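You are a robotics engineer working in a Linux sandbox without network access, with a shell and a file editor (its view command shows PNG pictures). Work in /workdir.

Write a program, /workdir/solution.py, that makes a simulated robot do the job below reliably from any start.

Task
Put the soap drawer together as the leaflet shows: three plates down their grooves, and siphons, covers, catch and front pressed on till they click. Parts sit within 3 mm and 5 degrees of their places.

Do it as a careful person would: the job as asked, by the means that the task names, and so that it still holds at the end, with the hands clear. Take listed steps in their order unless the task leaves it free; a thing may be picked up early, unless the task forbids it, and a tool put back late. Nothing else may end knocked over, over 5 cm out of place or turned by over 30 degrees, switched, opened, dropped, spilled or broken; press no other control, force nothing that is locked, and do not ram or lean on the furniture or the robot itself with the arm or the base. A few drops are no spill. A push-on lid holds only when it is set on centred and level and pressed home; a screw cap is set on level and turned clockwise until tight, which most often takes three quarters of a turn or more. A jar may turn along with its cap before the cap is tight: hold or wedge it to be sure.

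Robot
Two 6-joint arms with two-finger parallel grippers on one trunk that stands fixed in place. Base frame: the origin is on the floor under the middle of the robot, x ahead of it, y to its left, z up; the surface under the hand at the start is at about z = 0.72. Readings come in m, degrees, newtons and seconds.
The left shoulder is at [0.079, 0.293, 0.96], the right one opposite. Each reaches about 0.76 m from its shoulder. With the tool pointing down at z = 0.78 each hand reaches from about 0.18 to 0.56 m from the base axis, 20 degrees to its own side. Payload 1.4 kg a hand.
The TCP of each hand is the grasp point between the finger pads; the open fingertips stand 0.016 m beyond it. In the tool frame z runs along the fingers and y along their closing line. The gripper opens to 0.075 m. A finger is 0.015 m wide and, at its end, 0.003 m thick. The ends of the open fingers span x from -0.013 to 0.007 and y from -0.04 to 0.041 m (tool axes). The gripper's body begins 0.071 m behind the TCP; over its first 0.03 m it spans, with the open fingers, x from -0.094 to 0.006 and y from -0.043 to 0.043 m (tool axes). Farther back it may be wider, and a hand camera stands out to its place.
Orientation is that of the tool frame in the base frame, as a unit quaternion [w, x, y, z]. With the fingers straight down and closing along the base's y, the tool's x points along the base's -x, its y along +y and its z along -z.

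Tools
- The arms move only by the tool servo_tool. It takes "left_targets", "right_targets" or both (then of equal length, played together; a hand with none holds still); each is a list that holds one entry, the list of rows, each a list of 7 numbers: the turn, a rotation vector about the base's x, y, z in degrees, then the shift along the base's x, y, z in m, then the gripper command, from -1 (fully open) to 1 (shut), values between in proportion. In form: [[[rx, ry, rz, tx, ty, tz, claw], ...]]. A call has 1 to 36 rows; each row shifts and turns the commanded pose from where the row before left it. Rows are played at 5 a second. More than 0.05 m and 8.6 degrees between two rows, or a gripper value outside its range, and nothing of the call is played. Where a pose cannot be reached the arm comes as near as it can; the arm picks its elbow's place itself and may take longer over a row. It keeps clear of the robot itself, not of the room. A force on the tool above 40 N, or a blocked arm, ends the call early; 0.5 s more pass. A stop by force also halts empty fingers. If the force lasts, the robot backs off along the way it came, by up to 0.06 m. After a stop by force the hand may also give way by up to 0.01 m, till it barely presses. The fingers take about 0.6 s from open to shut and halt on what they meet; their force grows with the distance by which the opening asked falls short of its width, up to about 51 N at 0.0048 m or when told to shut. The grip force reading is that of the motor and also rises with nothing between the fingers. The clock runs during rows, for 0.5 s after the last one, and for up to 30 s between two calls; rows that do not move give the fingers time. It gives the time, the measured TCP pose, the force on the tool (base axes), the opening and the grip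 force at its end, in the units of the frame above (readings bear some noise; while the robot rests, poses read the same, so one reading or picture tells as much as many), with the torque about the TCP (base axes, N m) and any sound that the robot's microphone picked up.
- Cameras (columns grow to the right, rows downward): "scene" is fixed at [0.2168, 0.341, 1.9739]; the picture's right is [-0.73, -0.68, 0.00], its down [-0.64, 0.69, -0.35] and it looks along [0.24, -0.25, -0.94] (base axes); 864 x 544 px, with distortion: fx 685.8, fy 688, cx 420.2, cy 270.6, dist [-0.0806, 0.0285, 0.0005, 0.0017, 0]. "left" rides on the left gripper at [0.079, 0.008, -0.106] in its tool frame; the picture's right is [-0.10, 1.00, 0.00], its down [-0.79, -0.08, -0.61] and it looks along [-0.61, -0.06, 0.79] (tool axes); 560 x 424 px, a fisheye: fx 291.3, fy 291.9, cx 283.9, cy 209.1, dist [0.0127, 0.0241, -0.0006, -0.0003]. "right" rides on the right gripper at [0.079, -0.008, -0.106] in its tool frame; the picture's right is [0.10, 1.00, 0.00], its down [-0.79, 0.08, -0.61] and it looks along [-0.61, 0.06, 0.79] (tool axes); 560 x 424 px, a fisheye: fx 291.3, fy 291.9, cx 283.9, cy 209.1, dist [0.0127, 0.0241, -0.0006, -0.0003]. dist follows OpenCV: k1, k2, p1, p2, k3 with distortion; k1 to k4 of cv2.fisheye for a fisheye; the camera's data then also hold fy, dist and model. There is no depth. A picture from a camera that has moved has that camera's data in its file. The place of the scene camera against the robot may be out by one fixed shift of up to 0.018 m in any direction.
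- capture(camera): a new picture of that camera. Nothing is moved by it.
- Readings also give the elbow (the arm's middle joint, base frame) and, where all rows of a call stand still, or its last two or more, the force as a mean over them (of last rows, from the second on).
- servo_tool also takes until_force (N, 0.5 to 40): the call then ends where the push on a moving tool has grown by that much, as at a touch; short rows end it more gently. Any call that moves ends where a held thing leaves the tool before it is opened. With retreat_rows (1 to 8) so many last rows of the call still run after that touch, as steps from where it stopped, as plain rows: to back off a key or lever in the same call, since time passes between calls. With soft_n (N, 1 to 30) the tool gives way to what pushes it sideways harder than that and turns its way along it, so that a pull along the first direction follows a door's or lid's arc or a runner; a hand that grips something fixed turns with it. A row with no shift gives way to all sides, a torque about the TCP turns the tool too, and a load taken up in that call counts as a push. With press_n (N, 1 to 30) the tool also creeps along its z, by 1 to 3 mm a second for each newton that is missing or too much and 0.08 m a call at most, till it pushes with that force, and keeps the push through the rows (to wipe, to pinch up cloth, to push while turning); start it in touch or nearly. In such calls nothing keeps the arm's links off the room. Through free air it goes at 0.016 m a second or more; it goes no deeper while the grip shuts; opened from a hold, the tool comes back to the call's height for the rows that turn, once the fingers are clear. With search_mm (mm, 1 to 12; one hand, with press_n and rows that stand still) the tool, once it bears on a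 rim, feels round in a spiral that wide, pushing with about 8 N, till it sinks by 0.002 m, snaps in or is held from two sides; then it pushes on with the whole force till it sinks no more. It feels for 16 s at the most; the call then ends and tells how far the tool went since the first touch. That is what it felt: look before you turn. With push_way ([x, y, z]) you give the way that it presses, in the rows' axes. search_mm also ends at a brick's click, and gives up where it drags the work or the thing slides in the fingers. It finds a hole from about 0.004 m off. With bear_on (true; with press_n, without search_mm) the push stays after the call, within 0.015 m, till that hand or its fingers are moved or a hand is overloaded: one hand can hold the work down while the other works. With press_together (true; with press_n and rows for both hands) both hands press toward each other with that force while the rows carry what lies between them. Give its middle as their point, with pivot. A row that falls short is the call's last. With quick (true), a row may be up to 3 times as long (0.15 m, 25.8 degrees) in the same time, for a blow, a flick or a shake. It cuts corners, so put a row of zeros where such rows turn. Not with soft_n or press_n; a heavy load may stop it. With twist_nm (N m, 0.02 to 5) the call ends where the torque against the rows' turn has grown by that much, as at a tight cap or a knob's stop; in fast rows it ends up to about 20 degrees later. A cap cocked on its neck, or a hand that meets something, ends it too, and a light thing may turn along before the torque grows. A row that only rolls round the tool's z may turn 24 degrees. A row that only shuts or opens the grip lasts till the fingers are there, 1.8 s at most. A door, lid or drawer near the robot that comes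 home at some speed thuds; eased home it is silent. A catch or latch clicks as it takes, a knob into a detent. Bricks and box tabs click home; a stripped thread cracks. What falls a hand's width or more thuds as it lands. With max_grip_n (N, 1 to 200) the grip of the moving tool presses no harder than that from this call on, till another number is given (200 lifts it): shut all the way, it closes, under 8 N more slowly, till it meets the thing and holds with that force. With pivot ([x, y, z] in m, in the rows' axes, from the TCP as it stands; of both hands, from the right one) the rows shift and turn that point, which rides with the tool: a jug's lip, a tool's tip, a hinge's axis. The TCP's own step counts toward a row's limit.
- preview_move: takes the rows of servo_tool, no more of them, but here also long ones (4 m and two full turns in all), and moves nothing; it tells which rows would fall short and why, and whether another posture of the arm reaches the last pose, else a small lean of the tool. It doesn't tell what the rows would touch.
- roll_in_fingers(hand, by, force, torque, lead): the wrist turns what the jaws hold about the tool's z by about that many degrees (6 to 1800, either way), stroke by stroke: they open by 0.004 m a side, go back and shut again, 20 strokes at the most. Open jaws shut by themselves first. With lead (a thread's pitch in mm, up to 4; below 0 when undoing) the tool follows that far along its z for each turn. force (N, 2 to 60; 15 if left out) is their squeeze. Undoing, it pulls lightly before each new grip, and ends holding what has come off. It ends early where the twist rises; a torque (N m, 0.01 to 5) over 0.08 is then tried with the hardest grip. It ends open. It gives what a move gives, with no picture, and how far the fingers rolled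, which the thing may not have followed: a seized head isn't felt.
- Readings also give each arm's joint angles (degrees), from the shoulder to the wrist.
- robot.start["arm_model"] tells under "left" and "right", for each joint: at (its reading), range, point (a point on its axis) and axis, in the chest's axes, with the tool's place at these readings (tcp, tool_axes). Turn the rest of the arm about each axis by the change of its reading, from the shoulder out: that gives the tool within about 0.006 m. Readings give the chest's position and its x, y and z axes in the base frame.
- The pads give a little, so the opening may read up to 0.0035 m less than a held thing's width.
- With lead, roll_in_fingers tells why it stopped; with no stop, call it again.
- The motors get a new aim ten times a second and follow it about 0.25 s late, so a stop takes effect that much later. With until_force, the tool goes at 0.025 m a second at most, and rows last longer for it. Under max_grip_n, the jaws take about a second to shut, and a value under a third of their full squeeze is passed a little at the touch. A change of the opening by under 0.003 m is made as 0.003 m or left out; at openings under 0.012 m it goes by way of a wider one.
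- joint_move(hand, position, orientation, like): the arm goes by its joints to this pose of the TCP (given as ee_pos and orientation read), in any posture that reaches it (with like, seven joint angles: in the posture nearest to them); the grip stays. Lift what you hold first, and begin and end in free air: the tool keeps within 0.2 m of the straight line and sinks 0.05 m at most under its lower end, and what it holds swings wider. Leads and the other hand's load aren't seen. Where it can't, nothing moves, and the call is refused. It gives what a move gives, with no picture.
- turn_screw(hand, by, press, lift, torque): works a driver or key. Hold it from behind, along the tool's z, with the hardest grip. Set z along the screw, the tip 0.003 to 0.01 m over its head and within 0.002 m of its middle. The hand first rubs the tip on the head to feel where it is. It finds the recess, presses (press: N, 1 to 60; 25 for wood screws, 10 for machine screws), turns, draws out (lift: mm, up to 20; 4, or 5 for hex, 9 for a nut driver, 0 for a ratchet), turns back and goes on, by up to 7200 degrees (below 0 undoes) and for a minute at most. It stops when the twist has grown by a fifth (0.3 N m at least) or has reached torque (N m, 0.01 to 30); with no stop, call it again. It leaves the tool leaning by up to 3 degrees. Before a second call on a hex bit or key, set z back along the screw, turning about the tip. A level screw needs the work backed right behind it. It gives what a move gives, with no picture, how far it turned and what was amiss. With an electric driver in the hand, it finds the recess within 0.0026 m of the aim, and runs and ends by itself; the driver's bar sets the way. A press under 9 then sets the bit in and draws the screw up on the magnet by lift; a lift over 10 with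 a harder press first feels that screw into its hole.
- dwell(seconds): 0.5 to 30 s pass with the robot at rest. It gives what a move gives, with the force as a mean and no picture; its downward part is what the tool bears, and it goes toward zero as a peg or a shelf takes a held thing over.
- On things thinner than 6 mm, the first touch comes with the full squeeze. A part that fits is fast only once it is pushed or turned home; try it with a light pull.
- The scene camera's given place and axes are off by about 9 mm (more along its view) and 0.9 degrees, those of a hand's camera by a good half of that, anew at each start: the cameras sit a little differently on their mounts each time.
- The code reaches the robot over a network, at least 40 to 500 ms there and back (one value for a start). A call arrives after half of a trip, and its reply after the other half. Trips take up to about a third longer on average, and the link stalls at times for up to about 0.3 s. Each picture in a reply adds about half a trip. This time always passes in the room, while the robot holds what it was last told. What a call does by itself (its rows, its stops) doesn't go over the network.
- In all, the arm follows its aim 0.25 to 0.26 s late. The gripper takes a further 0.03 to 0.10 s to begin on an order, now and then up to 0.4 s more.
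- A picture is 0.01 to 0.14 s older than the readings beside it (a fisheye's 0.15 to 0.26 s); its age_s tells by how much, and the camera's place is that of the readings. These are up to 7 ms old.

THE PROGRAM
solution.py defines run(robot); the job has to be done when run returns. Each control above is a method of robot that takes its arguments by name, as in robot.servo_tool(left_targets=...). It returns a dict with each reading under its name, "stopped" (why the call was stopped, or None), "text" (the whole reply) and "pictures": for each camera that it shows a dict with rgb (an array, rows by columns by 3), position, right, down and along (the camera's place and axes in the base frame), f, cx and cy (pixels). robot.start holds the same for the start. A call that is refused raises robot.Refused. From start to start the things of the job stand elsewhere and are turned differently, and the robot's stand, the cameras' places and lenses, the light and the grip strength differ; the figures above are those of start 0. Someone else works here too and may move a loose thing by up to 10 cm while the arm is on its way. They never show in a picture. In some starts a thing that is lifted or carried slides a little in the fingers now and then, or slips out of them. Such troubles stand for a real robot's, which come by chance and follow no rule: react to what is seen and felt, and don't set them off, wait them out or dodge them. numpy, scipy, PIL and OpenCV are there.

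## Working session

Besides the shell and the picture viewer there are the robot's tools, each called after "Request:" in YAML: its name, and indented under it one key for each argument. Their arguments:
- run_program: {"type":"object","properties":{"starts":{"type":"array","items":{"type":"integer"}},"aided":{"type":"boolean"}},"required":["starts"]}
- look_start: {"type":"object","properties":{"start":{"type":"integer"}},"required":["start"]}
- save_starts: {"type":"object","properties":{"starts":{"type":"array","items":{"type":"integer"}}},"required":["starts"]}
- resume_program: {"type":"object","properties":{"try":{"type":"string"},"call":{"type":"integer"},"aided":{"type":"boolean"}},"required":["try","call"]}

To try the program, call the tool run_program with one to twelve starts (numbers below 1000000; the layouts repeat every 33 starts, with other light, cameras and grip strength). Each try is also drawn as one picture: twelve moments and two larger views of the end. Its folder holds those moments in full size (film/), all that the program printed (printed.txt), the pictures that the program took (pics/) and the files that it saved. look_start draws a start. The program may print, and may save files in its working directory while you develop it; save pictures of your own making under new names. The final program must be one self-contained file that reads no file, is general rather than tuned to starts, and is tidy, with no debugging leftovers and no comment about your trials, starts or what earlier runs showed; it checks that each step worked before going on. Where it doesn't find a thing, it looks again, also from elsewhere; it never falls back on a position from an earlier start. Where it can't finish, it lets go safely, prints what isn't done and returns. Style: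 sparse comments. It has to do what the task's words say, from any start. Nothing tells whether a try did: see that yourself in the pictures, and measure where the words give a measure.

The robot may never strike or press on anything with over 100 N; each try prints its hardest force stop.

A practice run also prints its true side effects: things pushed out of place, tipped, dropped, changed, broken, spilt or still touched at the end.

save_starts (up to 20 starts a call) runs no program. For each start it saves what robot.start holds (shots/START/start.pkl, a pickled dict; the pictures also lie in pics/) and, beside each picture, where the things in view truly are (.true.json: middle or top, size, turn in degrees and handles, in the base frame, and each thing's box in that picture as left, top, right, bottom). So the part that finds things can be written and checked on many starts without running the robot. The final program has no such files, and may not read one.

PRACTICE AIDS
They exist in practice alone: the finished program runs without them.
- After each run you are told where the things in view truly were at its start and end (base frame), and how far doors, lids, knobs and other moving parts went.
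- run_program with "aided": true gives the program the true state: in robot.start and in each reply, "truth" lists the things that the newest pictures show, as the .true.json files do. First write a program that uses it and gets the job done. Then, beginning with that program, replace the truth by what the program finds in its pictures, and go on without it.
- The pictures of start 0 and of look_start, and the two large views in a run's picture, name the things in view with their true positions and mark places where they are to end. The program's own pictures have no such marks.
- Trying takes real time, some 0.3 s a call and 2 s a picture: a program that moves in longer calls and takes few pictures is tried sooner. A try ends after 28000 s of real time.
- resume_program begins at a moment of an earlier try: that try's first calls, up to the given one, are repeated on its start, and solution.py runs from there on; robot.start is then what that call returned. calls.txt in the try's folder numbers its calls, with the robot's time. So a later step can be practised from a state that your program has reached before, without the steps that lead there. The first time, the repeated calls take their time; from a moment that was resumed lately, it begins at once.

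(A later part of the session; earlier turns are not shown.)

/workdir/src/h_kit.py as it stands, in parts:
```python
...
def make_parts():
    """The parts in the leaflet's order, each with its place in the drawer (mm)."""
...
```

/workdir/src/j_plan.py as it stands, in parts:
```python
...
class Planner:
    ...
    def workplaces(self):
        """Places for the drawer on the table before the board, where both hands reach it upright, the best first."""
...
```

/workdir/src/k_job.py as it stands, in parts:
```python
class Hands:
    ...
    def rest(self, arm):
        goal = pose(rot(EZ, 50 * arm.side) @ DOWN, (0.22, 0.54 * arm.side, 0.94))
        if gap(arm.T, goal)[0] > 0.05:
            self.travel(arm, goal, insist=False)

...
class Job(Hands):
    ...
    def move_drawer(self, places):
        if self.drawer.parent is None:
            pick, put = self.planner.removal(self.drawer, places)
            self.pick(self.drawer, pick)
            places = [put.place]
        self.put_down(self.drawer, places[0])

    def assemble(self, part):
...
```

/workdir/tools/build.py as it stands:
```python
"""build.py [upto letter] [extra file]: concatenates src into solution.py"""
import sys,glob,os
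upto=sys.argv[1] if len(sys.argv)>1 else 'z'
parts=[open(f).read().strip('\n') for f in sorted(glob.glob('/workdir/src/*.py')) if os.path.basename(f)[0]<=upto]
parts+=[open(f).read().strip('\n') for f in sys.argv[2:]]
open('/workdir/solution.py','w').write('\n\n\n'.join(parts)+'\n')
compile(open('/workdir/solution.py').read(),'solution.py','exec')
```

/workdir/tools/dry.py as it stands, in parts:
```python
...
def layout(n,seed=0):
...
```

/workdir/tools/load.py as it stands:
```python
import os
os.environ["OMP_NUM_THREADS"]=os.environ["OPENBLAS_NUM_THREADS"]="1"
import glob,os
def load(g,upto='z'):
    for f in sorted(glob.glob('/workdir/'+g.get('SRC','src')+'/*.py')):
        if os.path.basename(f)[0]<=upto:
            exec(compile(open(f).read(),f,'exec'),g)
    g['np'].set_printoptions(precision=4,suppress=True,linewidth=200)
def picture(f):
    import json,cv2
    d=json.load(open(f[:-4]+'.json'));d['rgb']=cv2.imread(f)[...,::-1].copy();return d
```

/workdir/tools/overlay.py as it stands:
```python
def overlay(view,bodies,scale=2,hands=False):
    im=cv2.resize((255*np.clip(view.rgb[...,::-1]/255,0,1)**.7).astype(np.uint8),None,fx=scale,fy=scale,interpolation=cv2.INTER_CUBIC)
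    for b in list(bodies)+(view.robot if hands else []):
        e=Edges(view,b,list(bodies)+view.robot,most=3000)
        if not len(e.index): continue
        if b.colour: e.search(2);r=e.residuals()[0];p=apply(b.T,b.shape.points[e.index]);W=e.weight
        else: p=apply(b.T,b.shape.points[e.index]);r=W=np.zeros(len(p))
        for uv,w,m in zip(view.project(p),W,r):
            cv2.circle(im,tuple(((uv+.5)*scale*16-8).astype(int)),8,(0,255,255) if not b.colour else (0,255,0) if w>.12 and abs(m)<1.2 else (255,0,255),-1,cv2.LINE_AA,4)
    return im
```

```bash
cd /workdir && cat src/j_plan.py; cat tools/lg.sh; python3 tools/build.py z exp/dbg.py
```

```text
BACK = pose(p=(0, 0, -0.035))
HALF_BACK = pose(p=(0, 0, -0.014))
Step = namedtuple('Step', 'arm grasp place')


def clearance(points, room, obstacles, floor=TABLE):
    """For each set of points, the least distance to the obstacles beyond the room that each point needs."""
    flat = points.reshape(-1, 3)
    least = np.minimum(flat[:, 2] - floor, 0.09)
    for body in obstacles:
        corners = apply(body.T, body.shape.corners)
        near = np.flatnonzero(flat[:, 2] < corners[:, 2].max() + least)
        for k in (1, 0):
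            near = near[(flat[near, k] > corners[:, k].min() - least[near]) & (flat[near, k] < corners[:, k].max() + least[near])]
        if len(near):
            least[near] = np.minimum(least[near], body.distance(flat[near]))
    return (least.reshape(points.shape[:-1]) - room).min(-1)


def strain(room):
    return np.where(room > 1, 8 / (np.maximum(room, 1) + 1), np.inf)


def tightness(clear):
    return np.where(clear > 0, 0.002 / (np.maximum(clear, 0) + 0.0012), np.inf)


class Planner:
    """Chooses grasps, hand-overs, viewpoints and ways through free air."""

    def __init__(self, bench):
        self.bench = bench
        self.random = np.random.default_rng(0)

    def obstacles(self, without=None):
        bench = self.bench
        standing = [thing for thing in bench.things() if not {without, *bench.arms} & set(thing.chain())]
        return standing + [Body('stand', shape, None, np.eye(4)) for shape in STAND] + [bench.slab, *bench.surroundings, *bench.fixtures] * (bench.board.local is not None)

    def load(self, arm):
        return [thing for thing in self.bench.things() if arm in thing.chain()]

    def rival(self, arm):
        return arm.other.bodies() + self.load(arm.other) + [Body('berth', BERTH, None, arm.other.T)]

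    def free(self, arm, tools, obstacles, loaded=True, floor=TABLE):
        """The clearance of the hand, its load and the forearm at each of these poses."""
        points, room = arm.points(arm.width)
        for thing in self.load(arm) * loaded:
            some = thing.shape.points[::len(thing.shape.points) // 120 + 1]
            points, room = np.vstack([points, apply(inv(arm.T) @ thing.T, some)]), np.r_[room, np.full(len(some), 0.002)]
        return np.minimum(clearance(apply(tools, points), room, obstacles, floor), clearance(arm.forearm(tools), 0.045, obstacles))

    def way(self, arm, goal, obstacles):
        """Waypoints to a pose that keep clear of the obstacles, or None."""
        start = arm.T
        options = [[]]
        for rise in (0.04, 0.09, 0.15):
            first, last = (shifted(T, EZ * rise - EX * rise * (T[0, 3] > 0.45) / 2) for T in (start, goal))
            options += [[first], [last], [first, last]]
        middle = (arm.solve(start)[0] + arm.solve(goal)[0]) / 2
        for spread in np.linspace(5, 30, 40):
            via = arm.kin.forward(middle + self.random.normal(0, spread, 6))
            options += [[via], [shifted(start, EZ * 0.04), via, shifted(goal, EZ * 0.04)]]
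        ends = self.free(arm, np.array([start, goal]), obstacles)
        best, best_margin = None, -0.012
        for option in options:
            stops = np.array([start, *option, goal])
            q, room, _ = arm.solve(stops)
            if room[1:-1].min(initial=1) <= 0:
                continue
            tools = arm.kin.forward(np.vstack([np.linspace(a, b, int(np.abs(b - a).max() / 2) + 4) for a, b in zip(q, q[1:])]))
            tools = goal @ inv(tools[-1]) @ tools
            distance, angle = gap(tools[1:], tools[:-1])
            gone = np.r_[0, np.cumsum(distance + angle / 1000)]
            wanted = np.minimum(0.02, np.minimum(ends[0] + 0.25 * gone, ends[1] + 0.25 * (gone[-1] - gone)) - 0.002)
            clear = self.free(arm, tools, obstacles)
            margin = (clear - wanted).min()
            if margin > best_margin and clear.min() > min(0.004, ends.min() - 0.002):
                best, best_margin = stops[1:], margin
                if margin > 0:
                    break
        return best

    def vantage(self, arm, points, distance, across=None, lowest=0, avoid=()):
        """A pose from which the hand's camera sees these points, if it can at right angles to another line of sight."""
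        uniform, count, target = self.random.uniform, 20000, points.mean(0)
        R = rot(EZ, uniform(-180, 180, count)) @ rot(EY, uniform(0, 80, count)) @ rot(EZ, uniform(-180, 180, count)) @ DOWN
        sights = unit(np.c_[uniform(-0.65, 0.65, count), uniform(-0.5, -0.2, count), np.ones(count)])
        ways, ranges = np.einsum('nij,nj->ni', R @ arm.camera[:3, :3], sights), distance * uniform(1, 2, count)
        tools = pose(R, target - ways * ranges[:, None] - R @ arm.camera[:3, 3])
        q, room, _ = arm.solve(tools)
        cost = (2 * ranges / distance + strain(room - 3) + np.abs(q - arm.solve(arm.T)[0]).max(1) / 120
                + 3 * np.abs(ways[:, 2] + 0.72) + np.abs(sights[:, 0]) + np.where(tools[:, 2, 3] < lowest, np.inf, 0))
        if across is not None:
            cost += 3 * (unit(ways[:, :2]) @ unit(across[:2])) ** 2
        index = np.argsort(cost)[:min(600, np.isfinite(cost).sum())]
        index = index[(self.free(arm, tools[index], self.obstacles()) > 0.02)
                      & (self.free(arm, tools[index], [*self.rival(arm), *avoid]) > 0.012)][:80]
        blocking = self.obstacles() + arm.other.bodies() + [body for body in avoid if body.shape is not BERTH]
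        for k in index:
            eye = apply(tools[k], arm.camera[:3, 3])
            bodies = [body for body in blocking if body.distance(points).max() > 0.002] + arm.hand(Frame(tools[k]), arm.width)
            cost[k] += 8 * np.any([body.hit(eye, points - eye) < 0.98 for body in bodies], 0).mean()
        return tools[index[cost[index].argmin()]] if len(index) else None

    def rate(self, arm, part, place, grasps, rise, spare=TAKING, slack=0.0):
        """For each grasp of a part at a place, its cost and the best of the part's equal poses there."""
        places = place @ part.kind.spins
        tools = places[:, None] @ grasps.pose
        cost = strain(np.min([arm.solve(T)[1] for T in (tools, shifted(tools, EZ * rise), tools @ BACK)], 0) + 2000 * slack * (part.parent is arm))
        obstacles, opening = self.obstacles(part), opening_for(grasps.width, spare)
        for move, width in ((np.eye(4), opening), (np.eye(4), grasps.width), (HALF_BACK, opening), (BACK, opening)):
            spin, index = np.nonzero(np.isfinite(cost))
            if len(index):
                points, room = arm.points(width[index])
                cost[spin, index] += tightness(clearance(apply(tools[spin, index] @ move, points), room - slack, obstacles)) / 2
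        middle, index = apply(place, part.shape.middle), np.isfinite(cost)
        sights = apply(tools[index], arm.camera[:3, 3]) - middle
        cost[index] += np.any([body.hit(middle, sights) < 1 for body in obstacles], 0) + np.maximum(0, 1 - 2 * unit(sights)[:, 2])
        return cost, tools, places

    def picks(self, arm, part):
        grasps = part.kind.grasps
        (wide, _, places), (narrow, _, _) = (self.rate(arm, part, part.T, grasps, 0.03, spare, slack)
                                             for spare, slack in ((TAKING, 0), (LEAVING, 0.0015)))
        cost = np.minimum(wide, narrow + 4)
        return cost.min(0) + grasps.cost, places[cost.argmin(0)]

    def opening(self, arm, part, grasp):
        """How far the fingers can open round a part."""
        openings = opening_for(grasp.width, np.linspace(TAKING, LEAVING, 5))
        points, room = arm.points(openings)
        clear = clearance(apply(part.T @ grasp.pose, points), room, self.obstacles(part))
        return openings[np.minimum(clear, 0.001).argmax()]

    def lean(self, arm, tools):
        """The sine of the angle by which the wrist stands beside the fingertips."""
        return np.linalg.norm(unit(arm.solve(tools)[2][..., 2, :] - tools[..., :3, 3])[..., :2], axis=-1)

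    def insertions(self, arm, part, grasps, slack=0.0, pressing=False):
        """For each grasp, the cost of seating a part with it, or of setting it on for another grasp to press."""
        costs, spots = [], []
        for height in {0, 0 if pressing else part.kind.engaged}:
            place = shifted(self.bench.drawer.T @ part.seat, EZ * height)
            cost, tools, places = self.rate(arm, part, place, grasps, 0 if pressing else part.kind.travel + 0.02 - height, LEAVING, slack)
            costs.append(cost + (12 if pressing else 4) * self.lean(arm, tools) ** 2 + (height > 0))
            spots.append(places)
        cost = np.vstack(costs)
        return cost.min(0) + 3 * grasps.cost, np.vstack(spots)[cost.argmin(0)]

    def workplaces(self):
        """Places for the drawer on the table before the board, where both hands reach it upright, the best first."""
        bench, uniform = self.bench, self.random.uniform
        edge = apply(bench.board.T, SLAB.corners)[:, 0].min()
        x, y, yaw = edge - uniform(0.09, 0.135, 400), uniform(-0.1, 0.15, 400), uniform(70, 110, 400)
        places = pose(rot(EZ, yaw), np.c_[x, y, np.full(400, TABLE)])
        outline = np.vstack([DRAWER.points[::12], apply(bench.parts[-1].seat, FRONT.points[::12])])
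        clear = clearance(apply(places, outline), 0.01, self.obstacles(bench.drawer), floor=0)
        cost = 10 * (np.abs(x - 0.32) + np.abs(y)) + np.abs(yaw - 90) / 100 + 2 * tightness(clear)
        return places[np.argsort(cost)[:min(5, np.isfinite(cost).sum())]]

    def parking(self, part):
        """A place on the board where a held part can be put down as it is gripped."""
        arm, count = part.parent, 1500
        R = rot(EZ, self.random.uniform(0, 360, count)) @ self.random.choice(part.kind.rests, count)
        xy = apply(self.bench.board.T, self.random.uniform([-0.1, -0.25, 0], [0, 0.25, 0], (count, 3))) - R @ part.shape.middle
        places = pose(R, np.c_[xy[:, :2], BOARD_TOP - (R[:, 2] @ part.shape.corners.T).min(1)])
        tools = shifted(places, EZ * 0.008) @ inv(part.local)
        cost = strain(arm.solve(shifted(tools, EZ * 0.03))[1]) + tightness(self.free(arm, tools, self.obstacles()))
        return places[cost.argmin()] if np.isfinite(cost.min()) else part.came_from

    def removal(self, thing, places):
        """The steps that pick a thing up and put it down at the first of these places that allows it."""
        picks = {arm: self.picks(arm, thing)[0] for arm in self.bench.arms}
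        for place in places:
            costs = {arm: cost + self.rate(arm, thing, place, thing.kind.grasps, 0.04)[0][0] for arm, cost in picks.items()}
            arm = min(costs, key=lambda arm: costs[arm].min())
            if np.isfinite(costs[arm].min()):
                return [Step(arm, thing.kind.grasp(costs[arm].argmin()), T) for T in (thing.T, place)]
        raise Trouble(f'no way was found to move the {thing.name}')

    def apart(self, giver, given, taken):
        """The clearance between the hands for one grasp of the giver and many of the taker."""
        taker, clear = giver.other, []
        for given_move, given_width, taken_move, taken_width in (
                (np.eye(4), given.width, np.eye(4), opening_for(taken.width)), (np.eye(4), given.width, np.eye(4), taken.width),
                (np.eye(4), given.width, HALF_BACK, opening_for(taken.width)),
                (np.eye(4), opening_for(given.width), np.eye(4), taken.width), (HALF_BACK, opening_for(given.width), np.eye(4), taken.width)):
            points, room = taker.points(taken_width)
            hand = giver.hand(Frame(given.pose @ given_move), given_width) + [Body('berth', BERTH, None, given.pose @ given_move)]
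            clear.append(clearance(apply(taken.pose @ taken_move, points), 1.5 * room, hand, -1))
        return np.min(clear, 0)

    def meeting(self, giver, part, given, taken):
        """Where both hands can hold the part by these grasps, with the cost of that place."""
        count, taker = 6000, giver.other
        R = Rotation.random(count, self.random).as_matrix()
        middles = self.random.uniform([0.36, -0.15, 0.78], [0.54, 0.15, 0.92], (count, 3))
        places = pose(R, middles - R @ part.shape.middle)
        cost = 8 * (middles[:, 2] - 0.78) + 10 * np.maximum(0, 0.46 - middles[:, 0])
        for arm, grasp in ((giver, given), (taker, taken)):
            for move in (np.eye(4), BACK @ BACK):
                index = np.flatnonzero(np.isfinite(cost))
                cost[index] += strain(arm.solve(places[index] @ grasp.pose @ move)[1] - 4) / 2
        index = np.argsort(cost)[:min(200, np.isfinite(cost).sum())]
        for arm, grasp in ((giver, given), (taker, taken)):
            if len(index):
                index = index[self.free(arm, places[index] @ grasp.pose, self.obstacles(part), loaded=False) > 0.025]
        for k in index:
            load = apply(places[k], part.shape.points[::5])
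            limbs = taker.limbs(places[k] @ taken.pose)
            if min(clearance(load, 0.025, self.obstacles(part)), self.free(giver, places[k] @ given.pose, limbs, loaded=False) - 0.03) > 0:
                return cost[k], places[k]
        return np.inf, None

    def onward(self, part, giver, given, ends, relays=0):
        """The cheapest hand-overs from one grasp to the part's seat, as their cost and their steps."""
        taker, grasps = giver.other, part.kind.grasps
        cost = (grasps.cost + self.random.uniform(0, 1, len(grasps.cost)) if relays else ends[taker][0]).copy()
        cost[grasps.pose[:, :3, 2] @ given.pose[:3, 2] > 0.5] = np.inf
        index = np.argsort(cost)[:min(300, np.isfinite(cost).sum())]
        best = np.inf, []
        if len(index):
            cost[index] += 2 * tightness(self.apart(giver, given, part.kind.grasp(index)))
            found = 0
            for k in sorted(index[np.isfinite(cost[index])], key=lambda k: cost[k])[:20]:
                taken = part.kind.grasp(k)
                extra, place = self.meeting(giver, part, given, taken)
                if place is not None:
                    rest, steps = self.onward(part, taker, taken, ends) if relays else (0, [Step(taker, taken, ends[taker][1][k])])
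                    best = min(best, (4 + cost[k] + extra + rest, [Step(taker, taken, place)] + steps), key=lambda b: b[0])
                    found += np.isfinite(rest)
                    if found > 2:
                        break
        return best

    def plan(self, part):
        """Steps that bring a part to its seat: its pick if it lies, any hand-overs, and last the insertion."""
        ends = {arm: self.insertions(arm, part, part.kind.grasps) for arm in self.bench.arms}
        plans, starts = [], []
        if part.parent:
            arm, grasp = part.parent, Grasp(inv(part.local), part.parent.width, part.grip_cost)
            cost, places = self.insertions(arm, part, Grasp(*(np.array([field]) for field in grasp)), slack=0.002)
            plans.append((cost[0] - 3, [Step(arm, grasp, places[0])]))
            starts.append((0, arm, grasp, []))
        else:
            for arm in self.bench.arms:
                cost, places = self.picks(arm, part)
                k = (cost + ends[arm][0]).argmin()
                plans.append((cost[k] + ends[arm][0][k], [Step(arm, part.kind.grasp(k), P[k]) for P in (places, ends[arm][1])]))
                for _ in range(14):
                    k = cost.argmin()
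                    if np.isfinite(cost[k]):
                        grasp = part.kind.grasp(k)
                        starts.append((cost[k], arm, grasp, [Step(arm, grasp, places[k])]))
                        distance, angle = gap(part.kind.grasps.pose, grasp.pose)
                        cost[(distance < 0.008) & (angle < 20)] = np.inf
        least = min(cost.min() for cost, _ in ends.values())
        for relays in (0, 1):
            for cost, arm, grasp, steps in sorted(starts, key=lambda s: s[0])[:28 - 22 * relays]:
                if cost + least + 6 * (relays + 1) < min(plan[0] for plan in plans):
                    rest, more = self.onward(part, arm, grasp, ends, relays)
                    plans.append((cost + rest, steps + more))
        cost, steps = min(plans, key=lambda plan: plan[0])
        return steps if np.isfinite(cost) else None
#!/bin/bash
# lg.sh run from to [grep -v pattern]
awk -F'[[|]' -v a=$2 -v b=$3 '$2>=a && $2<=b' runs/$1/log.txt | grep -v "\['stops so far[^']*'\]" | grep -Ev "${4:- look }" | sed 's/|[0-9]*\]/]/; s/ drawer \[.*\] F/ F/; s/ drawer \[.*//; s/ grip.*//; s/  */ /g; s/\[ /[/g; s/ \]/]/g' | cut -c1-${W:-200}
```

Request:
run_program:
  starts: [0,1,2,4,5,6,9,10]
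  aided: true

```text
start 0: the program did not end by itself; ended at 0 s after 0 calls; force stops 0; side effects: none; picture: runs/013_start0/film.png
truly, at the start (base frame, m): blue liquid gate middle [0.507, -0.1, 0.76], turned -90.0 degrees; grey divider middle [0.507, -0.212, 0.76], turned -90.0 degrees; orange lint comb middle [0.565, -0.155, 0.76], turned -90.0 degrees; blue siphon cap middle [0.65, 0.149, 0.74], turned -106.0 degrees; pink well cover middle [0.477, 0.185, 0.74], turned -90.0 degrees; blue siphon cap middle [0.519, 0.361, 0.74], turned -96.0 degrees; yellow well cover middle [0.477, 0.273, 0.74], turned -90.0 degrees; red stop catch middle [0.472, 0.362, 0.735], turned -72.0 degrees; teal drawer front middle [0.449, -0.136, 0.739], turned 103.0 degrees; white soap drawer middle [0.542, 0.05, 0.753], turned -90.0 degrees; green work board middle [0.58, 0.05, 0.731], turned -90.0 degrees; yellow t-shirt middle [0.566, -0.432, 0.752], its own corners (two of the hem, then the upper outer ends) [[0.57, -0.511, 0.721], [0.562, -0.439, 0.721], [0.664, -0.383, 0.721], [0.489, -0.487, 0.721]], the middle of its top edge [0.588, -0.348, 0.725], 20% lying open
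truly, at the end (base frame, m): blue liquid gate middle [0.507, -0.1, 0.76], turned -90.0 degrees; grey divider middle [0.507, -0.212, 0.76], turned -90.0 degrees; orange lint comb middle [0.565, -0.155, 0.76], turned -90.0 degrees; blue siphon cap middle [0.65, 0.149, 0.74], turned -106.0 degrees; pink well cover middle [0.477, 0.185, 0.74], turned -90.0 degrees; blue siphon cap middle [0.519, 0.361, 0.74], turned -96.0 degrees; yellow well cover middle [0.477, 0.273, 0.74], turned -90.0 degrees; red stop catch middle [0.472, 0.362, 0.735], turned -72.0 degrees; teal drawer front middle [0.449, -0.136, 0.739], turned 103.0 degrees; white soap drawer middle [0.542, 0.05, 0.753], turned -90.0 degrees; green work board middle [0.58, 0.05, 0.731], turned -90.0 degrees; yellow t-shirt middle [0.566, -0.432, 0.752], its own corners (two of the hem, then the upper outer ends) [[0.57, -0.511, 0.721], [0.562, -0.439, 0.721], [0.664, -0.383, 0.721], [0.489, -0.487, 0.721]], the middle of its top edge [0.588, -0.348, 0.725], 20% lying open

start 1: the program ran to its end; ended at 1015 s after 769 calls; force stops 0; side effects: none; picture: runs/013_start1/film.png
truly, at the start (base frame, m): blue liquid gate middle [0.507, -0.2, 0.76], turned -90.0 degrees; grey divider middle [0.507, -0.312, 0.76], turned -90.0 degrees; orange lint comb middle [0.565, -0.255, 0.76], turned -90.0 degrees; blue siphon cap middle [0.64, 0.092, 0.74], turned -45.0 degrees; pink well cover middle [0.477, 0.085, 0.74], turned -90.0 degrees; blue siphon cap middle [0.552, 0.328, 0.732], turned -116.0 degrees; yellow well cover middle [0.477, 0.173, 0.74], turned -90.0 degrees; red stop catch middle [0.46, 0.252, 0.735], turned 148.0 degrees; teal drawer front middle [0.444, -0.255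, 0.762], turned -90.0 degrees; white soap drawer middle [0.541, -0.05, 0.753], turned -90.0 degrees; green work board middle [0.58, -0.05, 0.731], turned -90.0 degrees; yellow t-shirt middle [0.566, -0.532, 0.752], its own corners (two of the hem, then the upper outer ends) [[0.57, -0.611, 0.721], [0.562, -0.539, 0.721], [0.664, -0.483, 0.721], [0.489, -0.587, 0.721]], the middle of its top edge [0.588, -0.448, 0.725], 20% lying open
truly, at the end (base frame, m): blue liquid gate middle [0.497, -0.025, 0.763], turned -91.0 degrees; grey divider middle [0.549, -0.026, 0.763], turned -91.0 degrees; orange lint comb middle [0.602, -0.026, 0.763], turned -91.0 degrees; blue siphon cap middle [0.597, -0.091, 0.763], turned -42.0 degrees; pink well cover middle [0.484, -0.089, 0.783], turned -91.0 degrees; blue siphon cap middle [0.504, -0.09, 0.763], turned -46.0 degrees; yellow well cover middle [0.577, -0.09, 0.783], turned -91.0 degrees; red stop catch middle [0.637, -0.027, 0.78], turned -92.0 degrees; teal drawer front middle [0.421, -0.052, 0.762], turned -90.0 degrees; yellow t-shirt middle [0.566, -0.532, 0.752], its own corners (two of the hem, then the upper outer ends) [[0.57, -0.611, 0.721], [0.562, -0.539, 0.721], [0.664, -0.483, 0.721], [0.489, -0.587, 0.721]], the middle of its top edge [0.588, -0.448, 0.725], 20% lying open
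The soap drawer is put together.

start 2: the program ran to its end; ended at 995 s after 750 calls; force stops 0; side effects: none; picture: runs/013_start2/film.png
truly, at the start (base frame, m): blue liquid gate middle [0.507, -0.1, 0.76], turned -90.0 degrees; grey divider middle [0.507, -0.212, 0.76], turned -90.0 degrees; orange lint comb middle [0.565, -0.155, 0.76], turned -90.0 degrees; blue siphon cap middle [0.669, 0.208, 0.74], turned -16.0 degrees; pink well cover middle [0.477, 0.185, 0.74], turned -90.0 degrees; blue siphon cap middle [0.365, 0.324, 0.734], turned 154.0 degrees; yellow well cover middle [0.477, 0.273, 0.74], turned -90.0 degrees; red stop catch middle [0.47, 0.342, 0.743], turned -90.0 degrees; teal drawer front middle [0.444, -0.155, 0.762], turned -90.0 degrees; white soap drawer middle [0.542, 0.05, 0.753], turned -90.0 degrees; green work board middle [0.58, 0.05, 0.731], turned -90.0 degrees; yellow t-shirt middle [0.566, -0.432, 0.752], its own corners (two of the hem, then the upper outer ends) [[0.57, -0.511, 0.721], [0.562, -0.439, 0.721], [0.664, -0.383, 0.721], [0.489, -0.487, 0.721]], the middle of its top edge [0.588, -0.348, 0.725], 20% lying open
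truly, at the end (base frame, m): blue liquid gate middle [0.498, 0.075, 0.763], turned -90.0 degrees; grey divider middle [0.55, 0.074, 0.763], turned -90.0 degrees; orange lint comb middle [0.602, 0.074, 0.763], turned -90.0 degrees; blue siphon cap middle [0.598, 0.01, 0.763], turned -40.0 degrees; pink well cover middle [0.485, 0.011, 0.783], turned -91.0 degrees; blue siphon cap middle [0.505, 0.011, 0.763], turned -63.0 degrees; yellow well cover middle [0.578, 0.01, 0.783], turned -91.0 degrees; red stop catch middle [0.638, 0.074, 0.78], turned -89.0 degrees; teal drawer front middle [0.422, 0.048, 0.762], turned -90.0 degrees; yellow t-shirt middle [0.566, -0.432, 0.752], its own corners (two of the hem, then the upper outer ends) [[0.57, -0.511, 0.721], [0.562, -0.439, 0.721], [0.664, -0.383, 0.721], [0.489, -0.487, 0.721]], the middle of its top edge [0.588, -0.348, 0.725], 20% lying open
The soap drawer is put together.

start 4: the program ran to its end; ended at 548 s after 375 calls; force stops 0; side effects: none; picture: runs/013_start4/film.png
truly, at the start (base frame, m): blue liquid gate middle [0.507, -0.15, 0.76], turned -90.0 degrees; grey divider middle [0.507, -0.262, 0.76], turned -90.0 degrees; orange lint comb middle [0.565, -0.205, 0.76], turned -90.0 degrees; blue siphon cap middle [0.632, -0.126, 0.74], turned -115.0 degrees; pink well cover middle [0.477, 0.135, 0.74], turned -90.0 degrees; blue siphon cap middle [0.5, 0.342, 0.734], turned 152.0 degrees; yellow well cover middle [0.477, 0.223, 0.74], turned -90.0 degrees; red stop catch middle [0.453, 0.304, 0.735], turned -114.0 degrees; teal drawer front middle [0.444, -0.205, 0.762], turned -90.0 degrees; white soap drawer middle [0.541, 0.0, 0.753], turned -90.0 degrees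; green work board middle [0.58, 0.0, 0.731], turned -90.0 degrees; yellow t-shirt middle [0.566, -0.482, 0.752], its own corners (two of the hem, then the upper outer ends) [[0.57, -0.561, 0.721], [0.562, -0.489, 0.721], [0.664, -0.433, 0.721], [0.489, -0.537, 0.721]], the middle of its top edge [0.588, -0.398, 0.725], 20% lying open
truly, at the end (base frame, m): blue liquid gate middle [0.291, -0.04, 0.755], turned 3.0 degrees; grey divider middle [0.289, 0.012, 0.755], turned 3.0 degrees; orange lint comb middle [0.286, 0.065, 0.755], turned 3.0 degrees; blue siphon cap middle [0.351, 0.064, 0.755], turned -90.0 degrees; pink well cover middle [0.477, 0.135, 0.74], turned -90.0 degrees; blue siphon cap middle [0.355, -0.029, 0.757], turned 67.0 degrees; yellow well cover middle [0.477, 0.223, 0.74], turned -90.0 degrees; red stop catch middle [0.453, 0.304, 0.735], turned -114.0 degrees; teal drawer front middle [0.444, -0.205, 0.762], turned -90.0 degrees; yellow t-shirt middle [0.566, -0.482, 0.752], its own corners (two of the hem, then the upper outer ends) [[0.57, -0.561, 0.721], [0.562, -0.489, 0.721], [0.664, -0.433, 0.721], [0.489, -0.537, 0.721]], the middle of its top edge [0.588, -0.398, 0.725], 20% lying open
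Stopped: no hand can press the front siphon.
Not done: front siphon, yellow cover, pink cover, red catch, teal front

start 5: the program ran to its end; ended at 1148 s after 479 calls; force stops 0; side effects: none; picture: runs/013_start5/film.png
truly, at the start (base frame, m): blue liquid gate middle [0.507, -0.1, 0.76], turned -90.0 degrees; grey divider middle [0.507, -0.212, 0.76], turned -90.0 degrees; orange lint comb middle [0.565, -0.155, 0.76], turned -90.0 degrees; blue siphon cap middle [0.65, 0.215, 0.74], turned -79.0 degrees; pink well cover middle [0.477, 0.185, 0.74], turned -90.0 degrees; blue siphon cap middle [0.368, 0.286, 0.734], turned 78.0 degrees; yellow well cover middle [0.477, 0.273, 0.74], turned -90.0 degrees; red stop catch middle [0.47, 0.342, 0.743], turned -90.0 degrees; teal drawer front middle [0.444, -0.155, 0.762], turned -90.0 degrees; white soap drawer middle [0.542, 0.05, 0.753], turned -90.0 degrees; green work board middle [0.58, 0.05, 0.731], turned -90.0 degrees; yellow t-shirt middle [0.566, -0.432, 0.752], its own corners (two of the hem, then the upper outer ends) [[0.57, -0.511, 0.721], [0.562, -0.439, 0.721], [0.664, -0.383, 0.721], [0.489, -0.487, 0.721]], the middle of its top edge [0.588, -0.348, 0.725], 20% lying open
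truly, at the end (base frame, m): blue liquid gate middle [0.313, -0.038, 0.755], turned 3.0 degrees; grey divider middle [0.31, 0.014, 0.755], turned 3.0 degrees; orange lint comb middle [0.307, 0.066, 0.755], turned 3.0 degrees; blue siphon cap middle [0.647, 0.215, 0.74], turned -134.0 degrees; pink well cover middle [0.477, 0.185, 0.74], turned -90.0 degrees; blue siphon cap middle [0.368, 0.286, 0.734], turned 78.0 degrees; yellow well cover middle [0.477, 0.273, 0.74], turned -90.0 degrees; red stop catch middle [0.47, 0.342, 0.743], turned -90.0 degrees; teal drawer front middle [0.444, -0.155, 0.762], turned -90.0 degrees; yellow t-shirt middle [0.566, -0.432, 0.752], its own corners (two of the hem, then the upper outer ends) [[0.57, -0.511, 0.721], [0.562, -0.439, 0.721], [0.664, -0.383, 0.721], [0.489, -0.487, 0.721]], the middle of its top edge [0.588, -0.348, 0.725], 20% lying open
Stopped: the blue liquid gate has left its place.
Not done: blue liquid gate, back siphon, front siphon, yellow cover, pink cover, red catch, teal front

start 6: the program ran to its end; ended at 644 s after 376 calls; force stops 5, the hardest at 51 N; side effects: none; picture: runs/013_start6/film.png
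truly, at the start (base frame, m): blue liquid gate middle [0.507, -0.1, 0.76], turned -90.0 degrees; grey divider middle [0.507, -0.212, 0.76], turned -90.0 degrees; orange lint comb middle [0.565, -0.155, 0.76], turned -90.0 degrees; blue siphon cap middle [0.632, 0.253, 0.74], turned -115.0 degrees; pink well cover middle [0.477, 0.185, 0.74], turned -90.0 degrees; blue siphon cap middle [0.531, 0.453, 0.732], turned -94.0 degrees; yellow well cover middle [0.477, 0.273, 0.74], turned -90.0 degrees; red stop catch middle [0.47, 0.342, 0.743], turned -90.0 degrees; teal drawer front middle [0.444, -0.155, 0.762], turned -90.0 degrees; yellow t-shirt middle [0.566, -0.432, 0.752], its own corners (two of the hem, then the upper outer ends) [[0.57, -0.511, 0.721], [0.562, -0.439, 0.721], [0.664, -0.383, 0.721], [0.489, -0.487, 0.721]], the middle of its top edge [0.588, -0.348, 0.725], 20% lying open
truly, at the end (base frame, m): blue liquid gate middle [0.284, -0.033, 0.755], turned 5.0 degrees; grey divider middle [0.28, 0.019, 0.755], turned 5.0 degrees; orange lint comb middle [0.275, 0.071, 0.755], turned 5.0 degrees; blue siphon cap middle [0.488, 0.11, 0.74], turned -53.0 degrees; pink well cover middle [0.477, 0.185, 0.74], turned -90.0 degrees; blue siphon cap middle [0.531, 0.453, 0.732], turned -94.0 degrees; yellow well cover middle [0.477, 0.273, 0.74], turned -90.0 degrees; red stop catch middle [0.47, 0.342, 0.743], turned -90.0 degrees; teal drawer front middle [0.444, -0.155, 0.762], turned -90.0 degrees; yellow t-shirt middle [0.566, -0.432, 0.752], its own corners (two of the hem, then the upper outer ends) [[0.57, -0.511, 0.721], [0.562, -0.439, 0.721], [0.664, -0.383, 0.721], [0.489, -0.487, 0.721]], the middle of its top edge [0.588, -0.348,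 0.725], 20% lying open
Stopped: no way was found to bring the back siphon to its place.
Not done: back siphon, front siphon, yellow cover, pink cover, red catch, teal front

start 9: the program ran to its end; ended at 1460 s after 798 calls; force stops 0; side effects: none; picture: runs/013_start9/film.png
truly, at the start (base frame, m): blue liquid gate middle [0.557, -0.2, 0.76], turned -90.0 degrees; grey divider middle [0.557, -0.312, 0.76], turned -90.0 degrees; orange lint comb middle [0.615, -0.255, 0.76], turned -90.0 degrees; blue siphon cap middle [0.69, -0.186, 0.74], turned 150.0 degrees; pink well cover middle [0.527, 0.085, 0.74], turned -90.0 degrees; blue siphon cap middle [0.446, 0.251, 0.732], turned 150.0 degrees; yellow well cover middle [0.527, 0.173, 0.74], turned -90.0 degrees; red stop catch middle [0.517, 0.26, 0.735], turned 101.0 degrees; teal drawer front middle [0.494, -0.255, 0.762], turned -90.0 degrees; yellow t-shirt middle [0.616, -0.532, 0.752], its own corners (two of the hem, then the upper outer ends) [[0.62, -0.611, 0.721], [0.612, -0.539, 0.721], [0.714, -0.483, 0.721], [0.539, -0.587, 0.721]], the middle of its top edge [0.638, -0.448, 0.725], 20% lying open
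truly, at the end (base frame, m): blue liquid gate middle [0.545, -0.024, 0.763], turned -90.0 degrees; grey divider middle [0.597, -0.025, 0.763], turned -90.0 degrees; orange lint comb middle [0.649, -0.025, 0.763], turned -90.0 degrees; blue siphon cap middle [0.645, -0.089, 0.763], turned -10.0 degrees; pink well cover middle [0.532, -0.089, 0.783], turned -91.0 degrees; blue siphon cap middle [0.552, -0.089, 0.763], turned 44.0 degrees; yellow well cover middle [0.625, -0.089, 0.783], turned -90.0 degrees; red stop catch middle [0.685, -0.026, 0.78], turned -92.0 degrees; teal drawer front middle [0.469, -0.052, 0.762], turned -90.0 degrees; yellow t-shirt middle [0.616, -0.532, 0.752], its own corners (two of the hem, then the upper outer ends) [[0.62, -0.611, 0.721], [0.612, -0.539, 0.721], [0.714, -0.483, 0.721], [0.539, -0.587, 0.721]], the middle of its top edge [0.638, -0.448, 0.725], 20% lying open
The soap drawer is put together.

start 10: the program ran to its end; ended at 609 s after 366 calls; force stops 0; side effects: soap siphon0 on the floor; picture: runs/013_start10/film.png
truly, at the start (base frame, m): blue liquid gate middle [0.507, -0.1, 0.76], turned -90.0 degrees; grey divider middle [0.507, -0.212, 0.76], turned -90.0 degrees; orange lint comb middle [0.565, -0.155, 0.76], turned -90.0 degrees; blue siphon cap middle [0.628, 0.262, 0.74], turned 83.0 degrees; pink well cover middle [0.477, 0.185, 0.74], turned -90.0 degrees; blue siphon cap middle [0.384, 0.364, 0.734], turned 46.0 degrees; yellow well cover middle [0.477, 0.273, 0.74], turned -90.0 degrees; red stop catch middle [0.47, 0.342, 0.743], turned -90.0 degrees; teal drawer front middle [0.42, -0.172, 0.737], turned -99.0 degrees; white soap drawer middle [0.542, 0.05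, 0.753], turned -90.0 degrees; green work board middle [0.58, 0.05, 0.731], turned -90.0 degrees; yellow t-shirt middle [0.566, -0.432, 0.752], its own corners (two of the hem, then the upper outer ends) [[0.57, -0.511, 0.721], [0.562, -0.439, 0.721], [0.664, -0.383, 0.721], [0.489, -0.487, 0.721]], the middle of its top edge [0.588, -0.348, 0.725], 20% lying open
truly, at the end (base frame, m): blue liquid gate middle [0.196, -0.01, 0.755], turned -4.0 degrees; grey divider middle [0.199, 0.042, 0.755], turned -4.0 degrees; orange lint comb middle [0.203, 0.094, 0.755], turned -4.0 degrees; pink well cover middle [0.477, 0.185, 0.74], turned -90.0 degrees; blue siphon cap middle [0.384, 0.364, 0.734], turned 46.0 degrees; yellow well cover middle [0.477, 0.273, 0.74], turned -90.0 degrees; red stop catch middle [0.47, 0.342, 0.743], turned -90.0 degrees; teal drawer front middle [0.42, -0.172, 0.737], turned -99.0 degrees; yellow t-shirt middle [0.566, -0.432, 0.752], its own corners (two of the hem, then the upper outer ends) [[0.57, -0.511, 0.721], [0.562, -0.439, 0.721], [0.664, -0.383, 0.721], [0.489, -0.487, 0.721]], the middle of its top edge [0.588, -0.348, 0.725], 20% lying open
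Stopped: the back siphon has left its place.
Not done: back siphon, front siphon, yellow cover, pink cover, red catch, teal front
```

```bash
cd /workdir; ls -la runs/013_start0 runs/013_start0/* | head -40; cat runs/013_start0/printed.txt; for s in 1 2 4 5 6 9 10; do echo == $s; grep -E "TROUBLE|DONE" runs/013_start$s/log.txt | sed 's/assemble //' | cut -c1-100 | head -40; done
```

```text
-rw-r--r-- 1 agent agent 1021399 Jan  1  1970 runs/013_start0/film.png
-rw-r--r-- 1 agent agent       0 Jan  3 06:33 runs/013_start0/log.txt
-rw-r--r-- 1 agent agent       0 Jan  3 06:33 runs/013_start0/printed.txt
-rw-r--r-- 1 agent agent   92660 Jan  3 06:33 runs/013_start0/solution.py

runs/013_start0:
total 1108
drwxr-xr-x  4 agent agent    4096 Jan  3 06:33 .
drwxr-xr-x 27 agent agent    4096 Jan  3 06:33 ..
drwxr-xr-x  2 agent agent    4096 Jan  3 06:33 film
-rw-r--r--  1 agent agent 1021399 Jan  1  1970 film.png
-rw-r--r--  1 agent agent       0 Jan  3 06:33 log.txt
drwxr-xr-x  2 agent agent    4096 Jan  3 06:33 pics
-rw-r--r--  1 agent agent       0 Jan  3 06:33 printed.txt
-rw-r--r--  1 agent agent   92660 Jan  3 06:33 solution.py

runs/013_start0/film:
total 4088
drwxr-xr-x 2 agent agent   4096 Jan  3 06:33 .
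drwxr-xr-x 4 agent agent   4096 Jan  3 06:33 ..
-rw-r--r-- 1 agent agent 344572 Jan  1  1970 00_0s.png
-rw-r--r-- 1 agent agent 344572 Jan  1  1970 01_0s.png
-rw-r--r-- 1 agent agent 344572 Jan  1  1970 02_0s.png
-rw-r--r-- 1 agent agent 344572 Jan  1  1970 03_0s.png
-rw-r--r-- 1 agent agent 344572 Jan  1  1970 04_0s.png
-rw-r--r-- 1 agent agent 344572 Jan  1  1970 05_0s.png
-rw-r--r-- 1 agent agent 344570 Jan  1  1970 06_0s.png
-rw-r--r-- 1 agent agent 344570 Jan  1  1970 07_0s.png
-rw-r--r-- 1 agent agent 344570 Jan  1  1970 08_0s.png
-rw-r--r-- 1 agent agent 344570 Jan  1  1970 09_0s.png
-rw-r--r-- 1 agent agent 344570 Jan  1  1970 10_0s.png
-rw-r--r-- 1 agent agent 344570 Jan  1  1970 11_0s.png

runs/013_start0/pics:
total 1492
drwxr-xr-x 2 agent agent   4096 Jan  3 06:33 .
drwxr-xr-x 4 agent agent   4096 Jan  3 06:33 ..
-rw-r--r-- 1 agent agent    269 Jan  1  1970 000_left.json
-rw-r--r-- 1 agent agent 348282 Jan  1  1970 000_left.png
-rw-r--r-- 1 agent agent    276 Jan  1  1970 000_right.json
== 1
[116|206] DONE orange lint comb clicked True t=164
[227|381] DONE grey divider clicked True t=264
[235|398] TROUBLE the blue liquid gate has left its place
[289|498] DONE blue liquid gate clicked True t=361
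[310|541] TROUBLE the hands' pictures don't show what they should
[380|677] DONE back siphon clicked True t=483
[401|714] TROUBLE the hands' pictures don't show what they should
[483|910] DONE front siphon clicked True t=631
[541|993] DONE yellow cover clicked True t=701
[593|1074] DONE pink cover clicked True t=768
[671|1203] DONE red catch clicked True t=881
[740|1321] DONE teal front clicked True t=966
== 2
[117|218] DONE orange lint comb clicked True t=173
[213|394] DONE grey divider clicked True t=279
[263|482] DONE blue liquid gate clicked True t=337
[339|634] DONE back siphon clicked True t=445
[446|844] DONE front siphon clicked True t=583
[469|885] TROUBLE the left hand has no hold on the yellow cover
[544|1000] DONE yellow cover clicked True t=714
[596|1078] DONE pink cover clicked True t=783
[648|1169] DONE red catch clicked True t=854
[723|1288] DONE teal front clicked True t=947
== 4
[112|204] DONE orange lint comb clicked True t=169
[155|296] DONE grey divider clicked True t=227
[194|383] DONE blue liquid gate clicked True t=284
[279|535] DONE back siphon clicked True t=401
[367|725] TROUBLE the hands' pictures don't show what they should
[369|734] TROUBLE no hand can press the front siphon
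[370|737] TROUBLE no hand can press the front siphon
[371|740] TROUBLE no hand can press the front siphon
[372|743] TROUBLE no hand can press the front siphon
[373|746] TROUBLE no hand can press the front siphon
[374|748] TROUBLE no hand can press the front siphon
[375|751] TROUBLE no hand can press the front siphon
== 5
[115|247] DONE orange lint comb clicked True t=213
[177|384] DONE grey divider clicked True t=307
[221|480] TROUBLE the blue liquid gate does not sit right
[247|557] TROUBLE the drawer has moved
[277|649] TROUBLE the blue liquid gate has left its place
[307|740] TROUBLE the blue liquid gate has left its place
[344|854] TROUBLE the blue liquid gate has left its place
[402|1001] TROUBLE the blue liquid gate has left its place
[440|1092] TROUBLE the blue liquid gate has left its place
[478|1187] TROUBLE the blue liquid gate has left its place
== 6
[112|210] DONE orange lint comb clicked True t=172
[173|343] DONE grey divider clicked True t=263
[231|442] DONE blue liquid gate clicked True t=329
[267|531] TROUBLE the hands' pictures don't show what they should
[282|577] TROUBLE no way was found to bring the back siphon to its place
[326|691] TROUBLE the left hand has no hold on the back siphon
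[343|737] TROUBLE the drawer has moved
[351|760] TROUBLE the drawer has moved
[359|784] TROUBLE the drawer has moved
[367|806] TROUBLE no way was found to bring the back siphon to its place
[375|830] TROUBLE no way was found to bring the back siphon to its place
== 9
[114|254] DONE orange lint comb clicked True t=222
[164|372] DONE grey divider clicked True t=311
[212|475] DONE blue liquid gate clicked True t=389
[320|739] DONE back siphon clicked True t=577
[444|998] DONE front siphon clicked True t=781
[492|1091] DONE yellow cover clicked True t=871
[552|1211] DONE pink cover clicked True t=972
[603|1336] TROUBLE the hands' pictures don't show what they should
[607|1352] TROUBLE the left hand has no clear way
[706|1731] DONE red catch clicked True t=1280
[773|1915] DONE teal front clicked True t=1402
== 10
[125|211] DONE orange lint comb clicked True t=176
[178|310] DONE grey divider clicked True t=236
[230|397] DONE blue liquid gate clicked True t=290
[260|448] TROUBLE the left hand has no hold on the back siphon
[270|473] TROUBLE the back siphon has left its place
[280|501] TROUBLE the drawer has moved
[297|554] TROUBLE the back siphon has left its place
[303|573] TROUBLE the hands' pictures don't show what they should
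[319|622] TROUBLE the back siphon has left its place
[342|695] TROUBLE the back siphon has left its place
[365|760] TROUBLE the back siphon has left its place
```

```bash
cd /workdir && free -m; cat /sys/fs/cgroup/memory.max /sys/fs/cgroup/memory.peak /sys/fs/cgroup/memory.events 2>/dev/null; cat tools/dev.py; cat tools/dry.py; cd tools; /usr/bin/time -v python3 -c "
from load import load
load(globals())
import time;t=time.time();make_parts();print(time.time()-t)" 2>&1 | egrep "^[0-9]|Maximum res"
```

```text
               total        used        free      shared  buff/cache   available
Mem:            3984         369        2913          13         932        3614
Swap:              0           0           0
import sys,json,glob,pickle,time; sys.path.insert(0,'/workdir/tools')
from load import *; load(globals()); from mont import *
exec(open('/workdir/tools/overlay.py').read())
class Fake:
    class Refused(Exception): pass
    def __init__(s,start): s.start=start
def from_survey(d):
    D=pickle.load(open(d+'/survey.pkl','rb'));job=Job(Fake(D['start']));B=job.bench
    B.board.local=D['board'];B.drawer.local=D['drawer'];V=[];S=[*FINGERS,PALM,CAMERA,LIMB]
    for x in D['views']:
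        v=View.__new__(View);v.__dict__.update(x);v.rgb=v.rgb.astype(np.float32)*np.float32([1.03,1,.98] if '008_' in d else 1);v.robot=[Body('r',S[i],None,T) for i,T in x['robot']];V.append(v)
    return job,V
def from_look(f):
    """job and the views as they were just before a look was matched"""
    D=pickle.load(open(f,'rb'));d=f.split('/ov/')[0]
    st=dict(D['state'],pictures={c:picture(f'{d}/pics/000_{c}.png') for c in ('left','right','scene')})
    job=Job(Fake(st));B=job.bench;B.board.local=D['board'];names={b.name:b for b in [B.drawer,*B.parts,*B.arms]}
    for a in job.arms: a.__dict__.update(D['arms'][a.name])
    for n,(l,c,p) in D['things'].items(): b=names[n];b.local,b.cov,b.parent=l,c,names.get(p)
    V=[]
    for n in D['looking']:
        fs=[x for x in glob.glob(f'{d}/pics/*_{n}.png')];a=names[n];want=np.array(D['state'].get('pos_'+n,[0,0,0]))
        num=lambda x:int(x.split('/')[-1].split('_')[0])
        if 'pics' in D: pic=D['pics'][n];pic=dict(pic,rgb=cv2.imdecode(pic['rgb'],1))
        else: pic=picture(min(fs,key=lambda x:abs(num(x)-D['n'])))
        job.link.picture=lambda c:pic
        V.append(a.view())
    return job,[names[n] for n in D['looking']],V
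def fmt(T): return f'{(T[:3,3]*1e3).round(1)} {np.degrees(log_rot(T[:3,:3])).round(1)}'
"""dry run of the motion planning on a layout: perfect robot, no pictures"""
from dev import *
import traceback
class Dry(Fake):
    def __init__(s,start):
        s.start=start;s.st={k:v for k,v in start.items() if k.startswith(('left','right'))};s.want=0;s.rows=0;s.calls=0
    def reply(s): s.calls+=1;return dict(s.st,stopped=None,text='')
    def dwell(s,seconds): return s.reply()
    def servo_tool(s,**k):
        for n in ('left','right'):
            for r in k.get(n+'_targets',[[]])[0]:
                assert np.linalg.norm(r[:3])<8.6 and np.linalg.norm(r[3:6])<.05,r
                w,x,y,z=s.st[n+'_orientation'];x,y,z,w=(Rotation.from_rotvec(np.radians(r[:3]))*Rotation.from_quat([x,y,z,w])).as_quat()
                s.st[n+'_orientation']=[w,x,y,z];s.st[n+'_ee_pos']=np.array(s.st[n+'_ee_pos'])+r[3:6];s.rows+=1
                o=(1-r[6])/2*WIDE
                if o>0: s.st[n+'_grip_width']=o;s.st[n+'_shut']=False
                elif not s.st.get(n+'_shut'): s.st[n+'_grip_width']=s.want;s.st[n+'_shut']=True
        return s.reply()
def layout(n,seed=0):
    rng=np.random.default_rng(n+100*seed)
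    st=pickle.load(open(f'/workdir/shots/{n}/start.pkl','rb'));rb=Dry(st);job=Job(rb);B=job.bench
    T={(t['name'],tuple(t['centre'])):t for f in glob.glob(f'/workdir/shots/{n}/pics/*.true.json') for t in json.load(open(f))['things']}.values()
    c=[t for t in T if 'comb' in t['name']][0]['centre'];o=np.array([c[0]+.015,c[1]+.205,.728]);B.board.local=pose(p=o);B.drawer.local=pose(p=o+[-.045,0,0])
    nominal=[(-15,-205),(-72,-262),(-72,-150),(-10,140),(-10,202),(-103,223),(-103,135),(-110,292),(-133,-205)];T=list(T)
    for p,(x,y) in zip(job.parts,nominal):
        p.local=pose(p=o+[x/1e3,y/1e3,0]);ts=[t for t in T if p.name.split()[-1] in t['name'] and p.colour in t['name']]
        if ts:
            t=ts[0];T.remove(t)
            if t['tilt']>20:
                Rs=[R for R in p.kind.rests if abs(np.degrees(np.arccos(R[2,2]))-t['tilt'])<8] or p.kind.rests[1:]
                R=Rs[rng.integers(len(Rs))];R=rot(EZ,rng.uniform(0,360) if p.shape is not FRONT else t['yaw']+90)@R
                m=np.array(t['centre']);m[2]=B.level(m)-((p.shape.corners-p.shape.middle)@R[2]).min();p.local=pose(R,m-R@p.shape.middle)
    def look(*arms,at=None):
        job.looks+=len(arms);vs=[]
        for a in arms: v=View(st['pictures'][a.name]);v.local=a.T@a.camera;vs.append(v)
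        return vs,[]
    job.looks=0;job.drawer.astray=False;B.look=look;B.search=lambda p,*a:(1,p.T)
    g=job.grasp
    def grasp(arm,part,gr,*h): rb.want=gr.width;return g(arm,part,gr,*h)
    job.grasp=grasp
    def press(arm,part): part.clicked=True
    job.press=press
    return job,rb
def gtxt(s):
    T=s.place@s.grasp.pose
    return f"{s.arm.name[0]}{s.grasp.width*1e3:.0f}/{np.degrees(np.arccos(-T[2,2])):.0f}"
if __name__=='__main__':
    for n in map(int,sys.argv[1:]):
        job,rb=layout(n%33,n//33);t=time.time();out=[]
        for name in ('pick','hand_over','insert'):
            def wrapped(part,step,f=getattr(job,name),name=name): out.append((part.name.split()[-1][:3]+':' if name=='pick' else '')+gtxt(step));f(part,step)
            setattr(job,name,wrapped)
        try:
            for a in job.arms: job.rest(a)
            home=job.drawer.T;job.move_drawer(job.planner.workplaces())
            for p in job.parts: job.assemble(p)
            job.move_drawer([home])
            for a in job.arms: job.rest(a)
        except Trouble as e: out.append('TROUBLE '+str(e)+' '+'>'.join(f.name for f in traceback.extract_tb(e.__traceback__)[1:] if f.name!='wrapped'))
        print(n,' '.join(out),f'| {rb.rows} rows {rb.calls} calls {job.looks} pics {time.time()-t:.0f}s',flush=True)
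```

```bash
cd /workdir/tools; cat > mem.py <<'E'
from dry import *
import resource,tracemalloc
rss=lambda:resource.getrusage(resource.RUSAGE_SELF).ru_maxrss//1024
print('loaded',rss());t=time.time();job,rb=layout(0);print('init',rss(),time.time()-t)
for a in job.arms: job.rest(a)
tracemalloc.start()
job.move_drawer(job.planner.workplaces());print('drawer',tracemalloc.get_traced_memory()[1]>>20)
for p in job.parts:
    tracemalloc.reset_peak();job.assemble(p);print(p.name,tracemalloc.get_traced_memory()[1]>>20,len(p.kind.grasps.cost))
E
OMP_NUM_THREADS=1 python3 mem.py
```

```text
loaded 102
init 1348 1.6231188774108887
drawer 12
orange lint comb 38 1084
grey divider 38 1084
blue liquid gate 38 1084
back siphon 122 459
front siphon 122 459
yellow cover 34 724
pink cover 34 724
red catch 133 3456
teal front 41 4071
```

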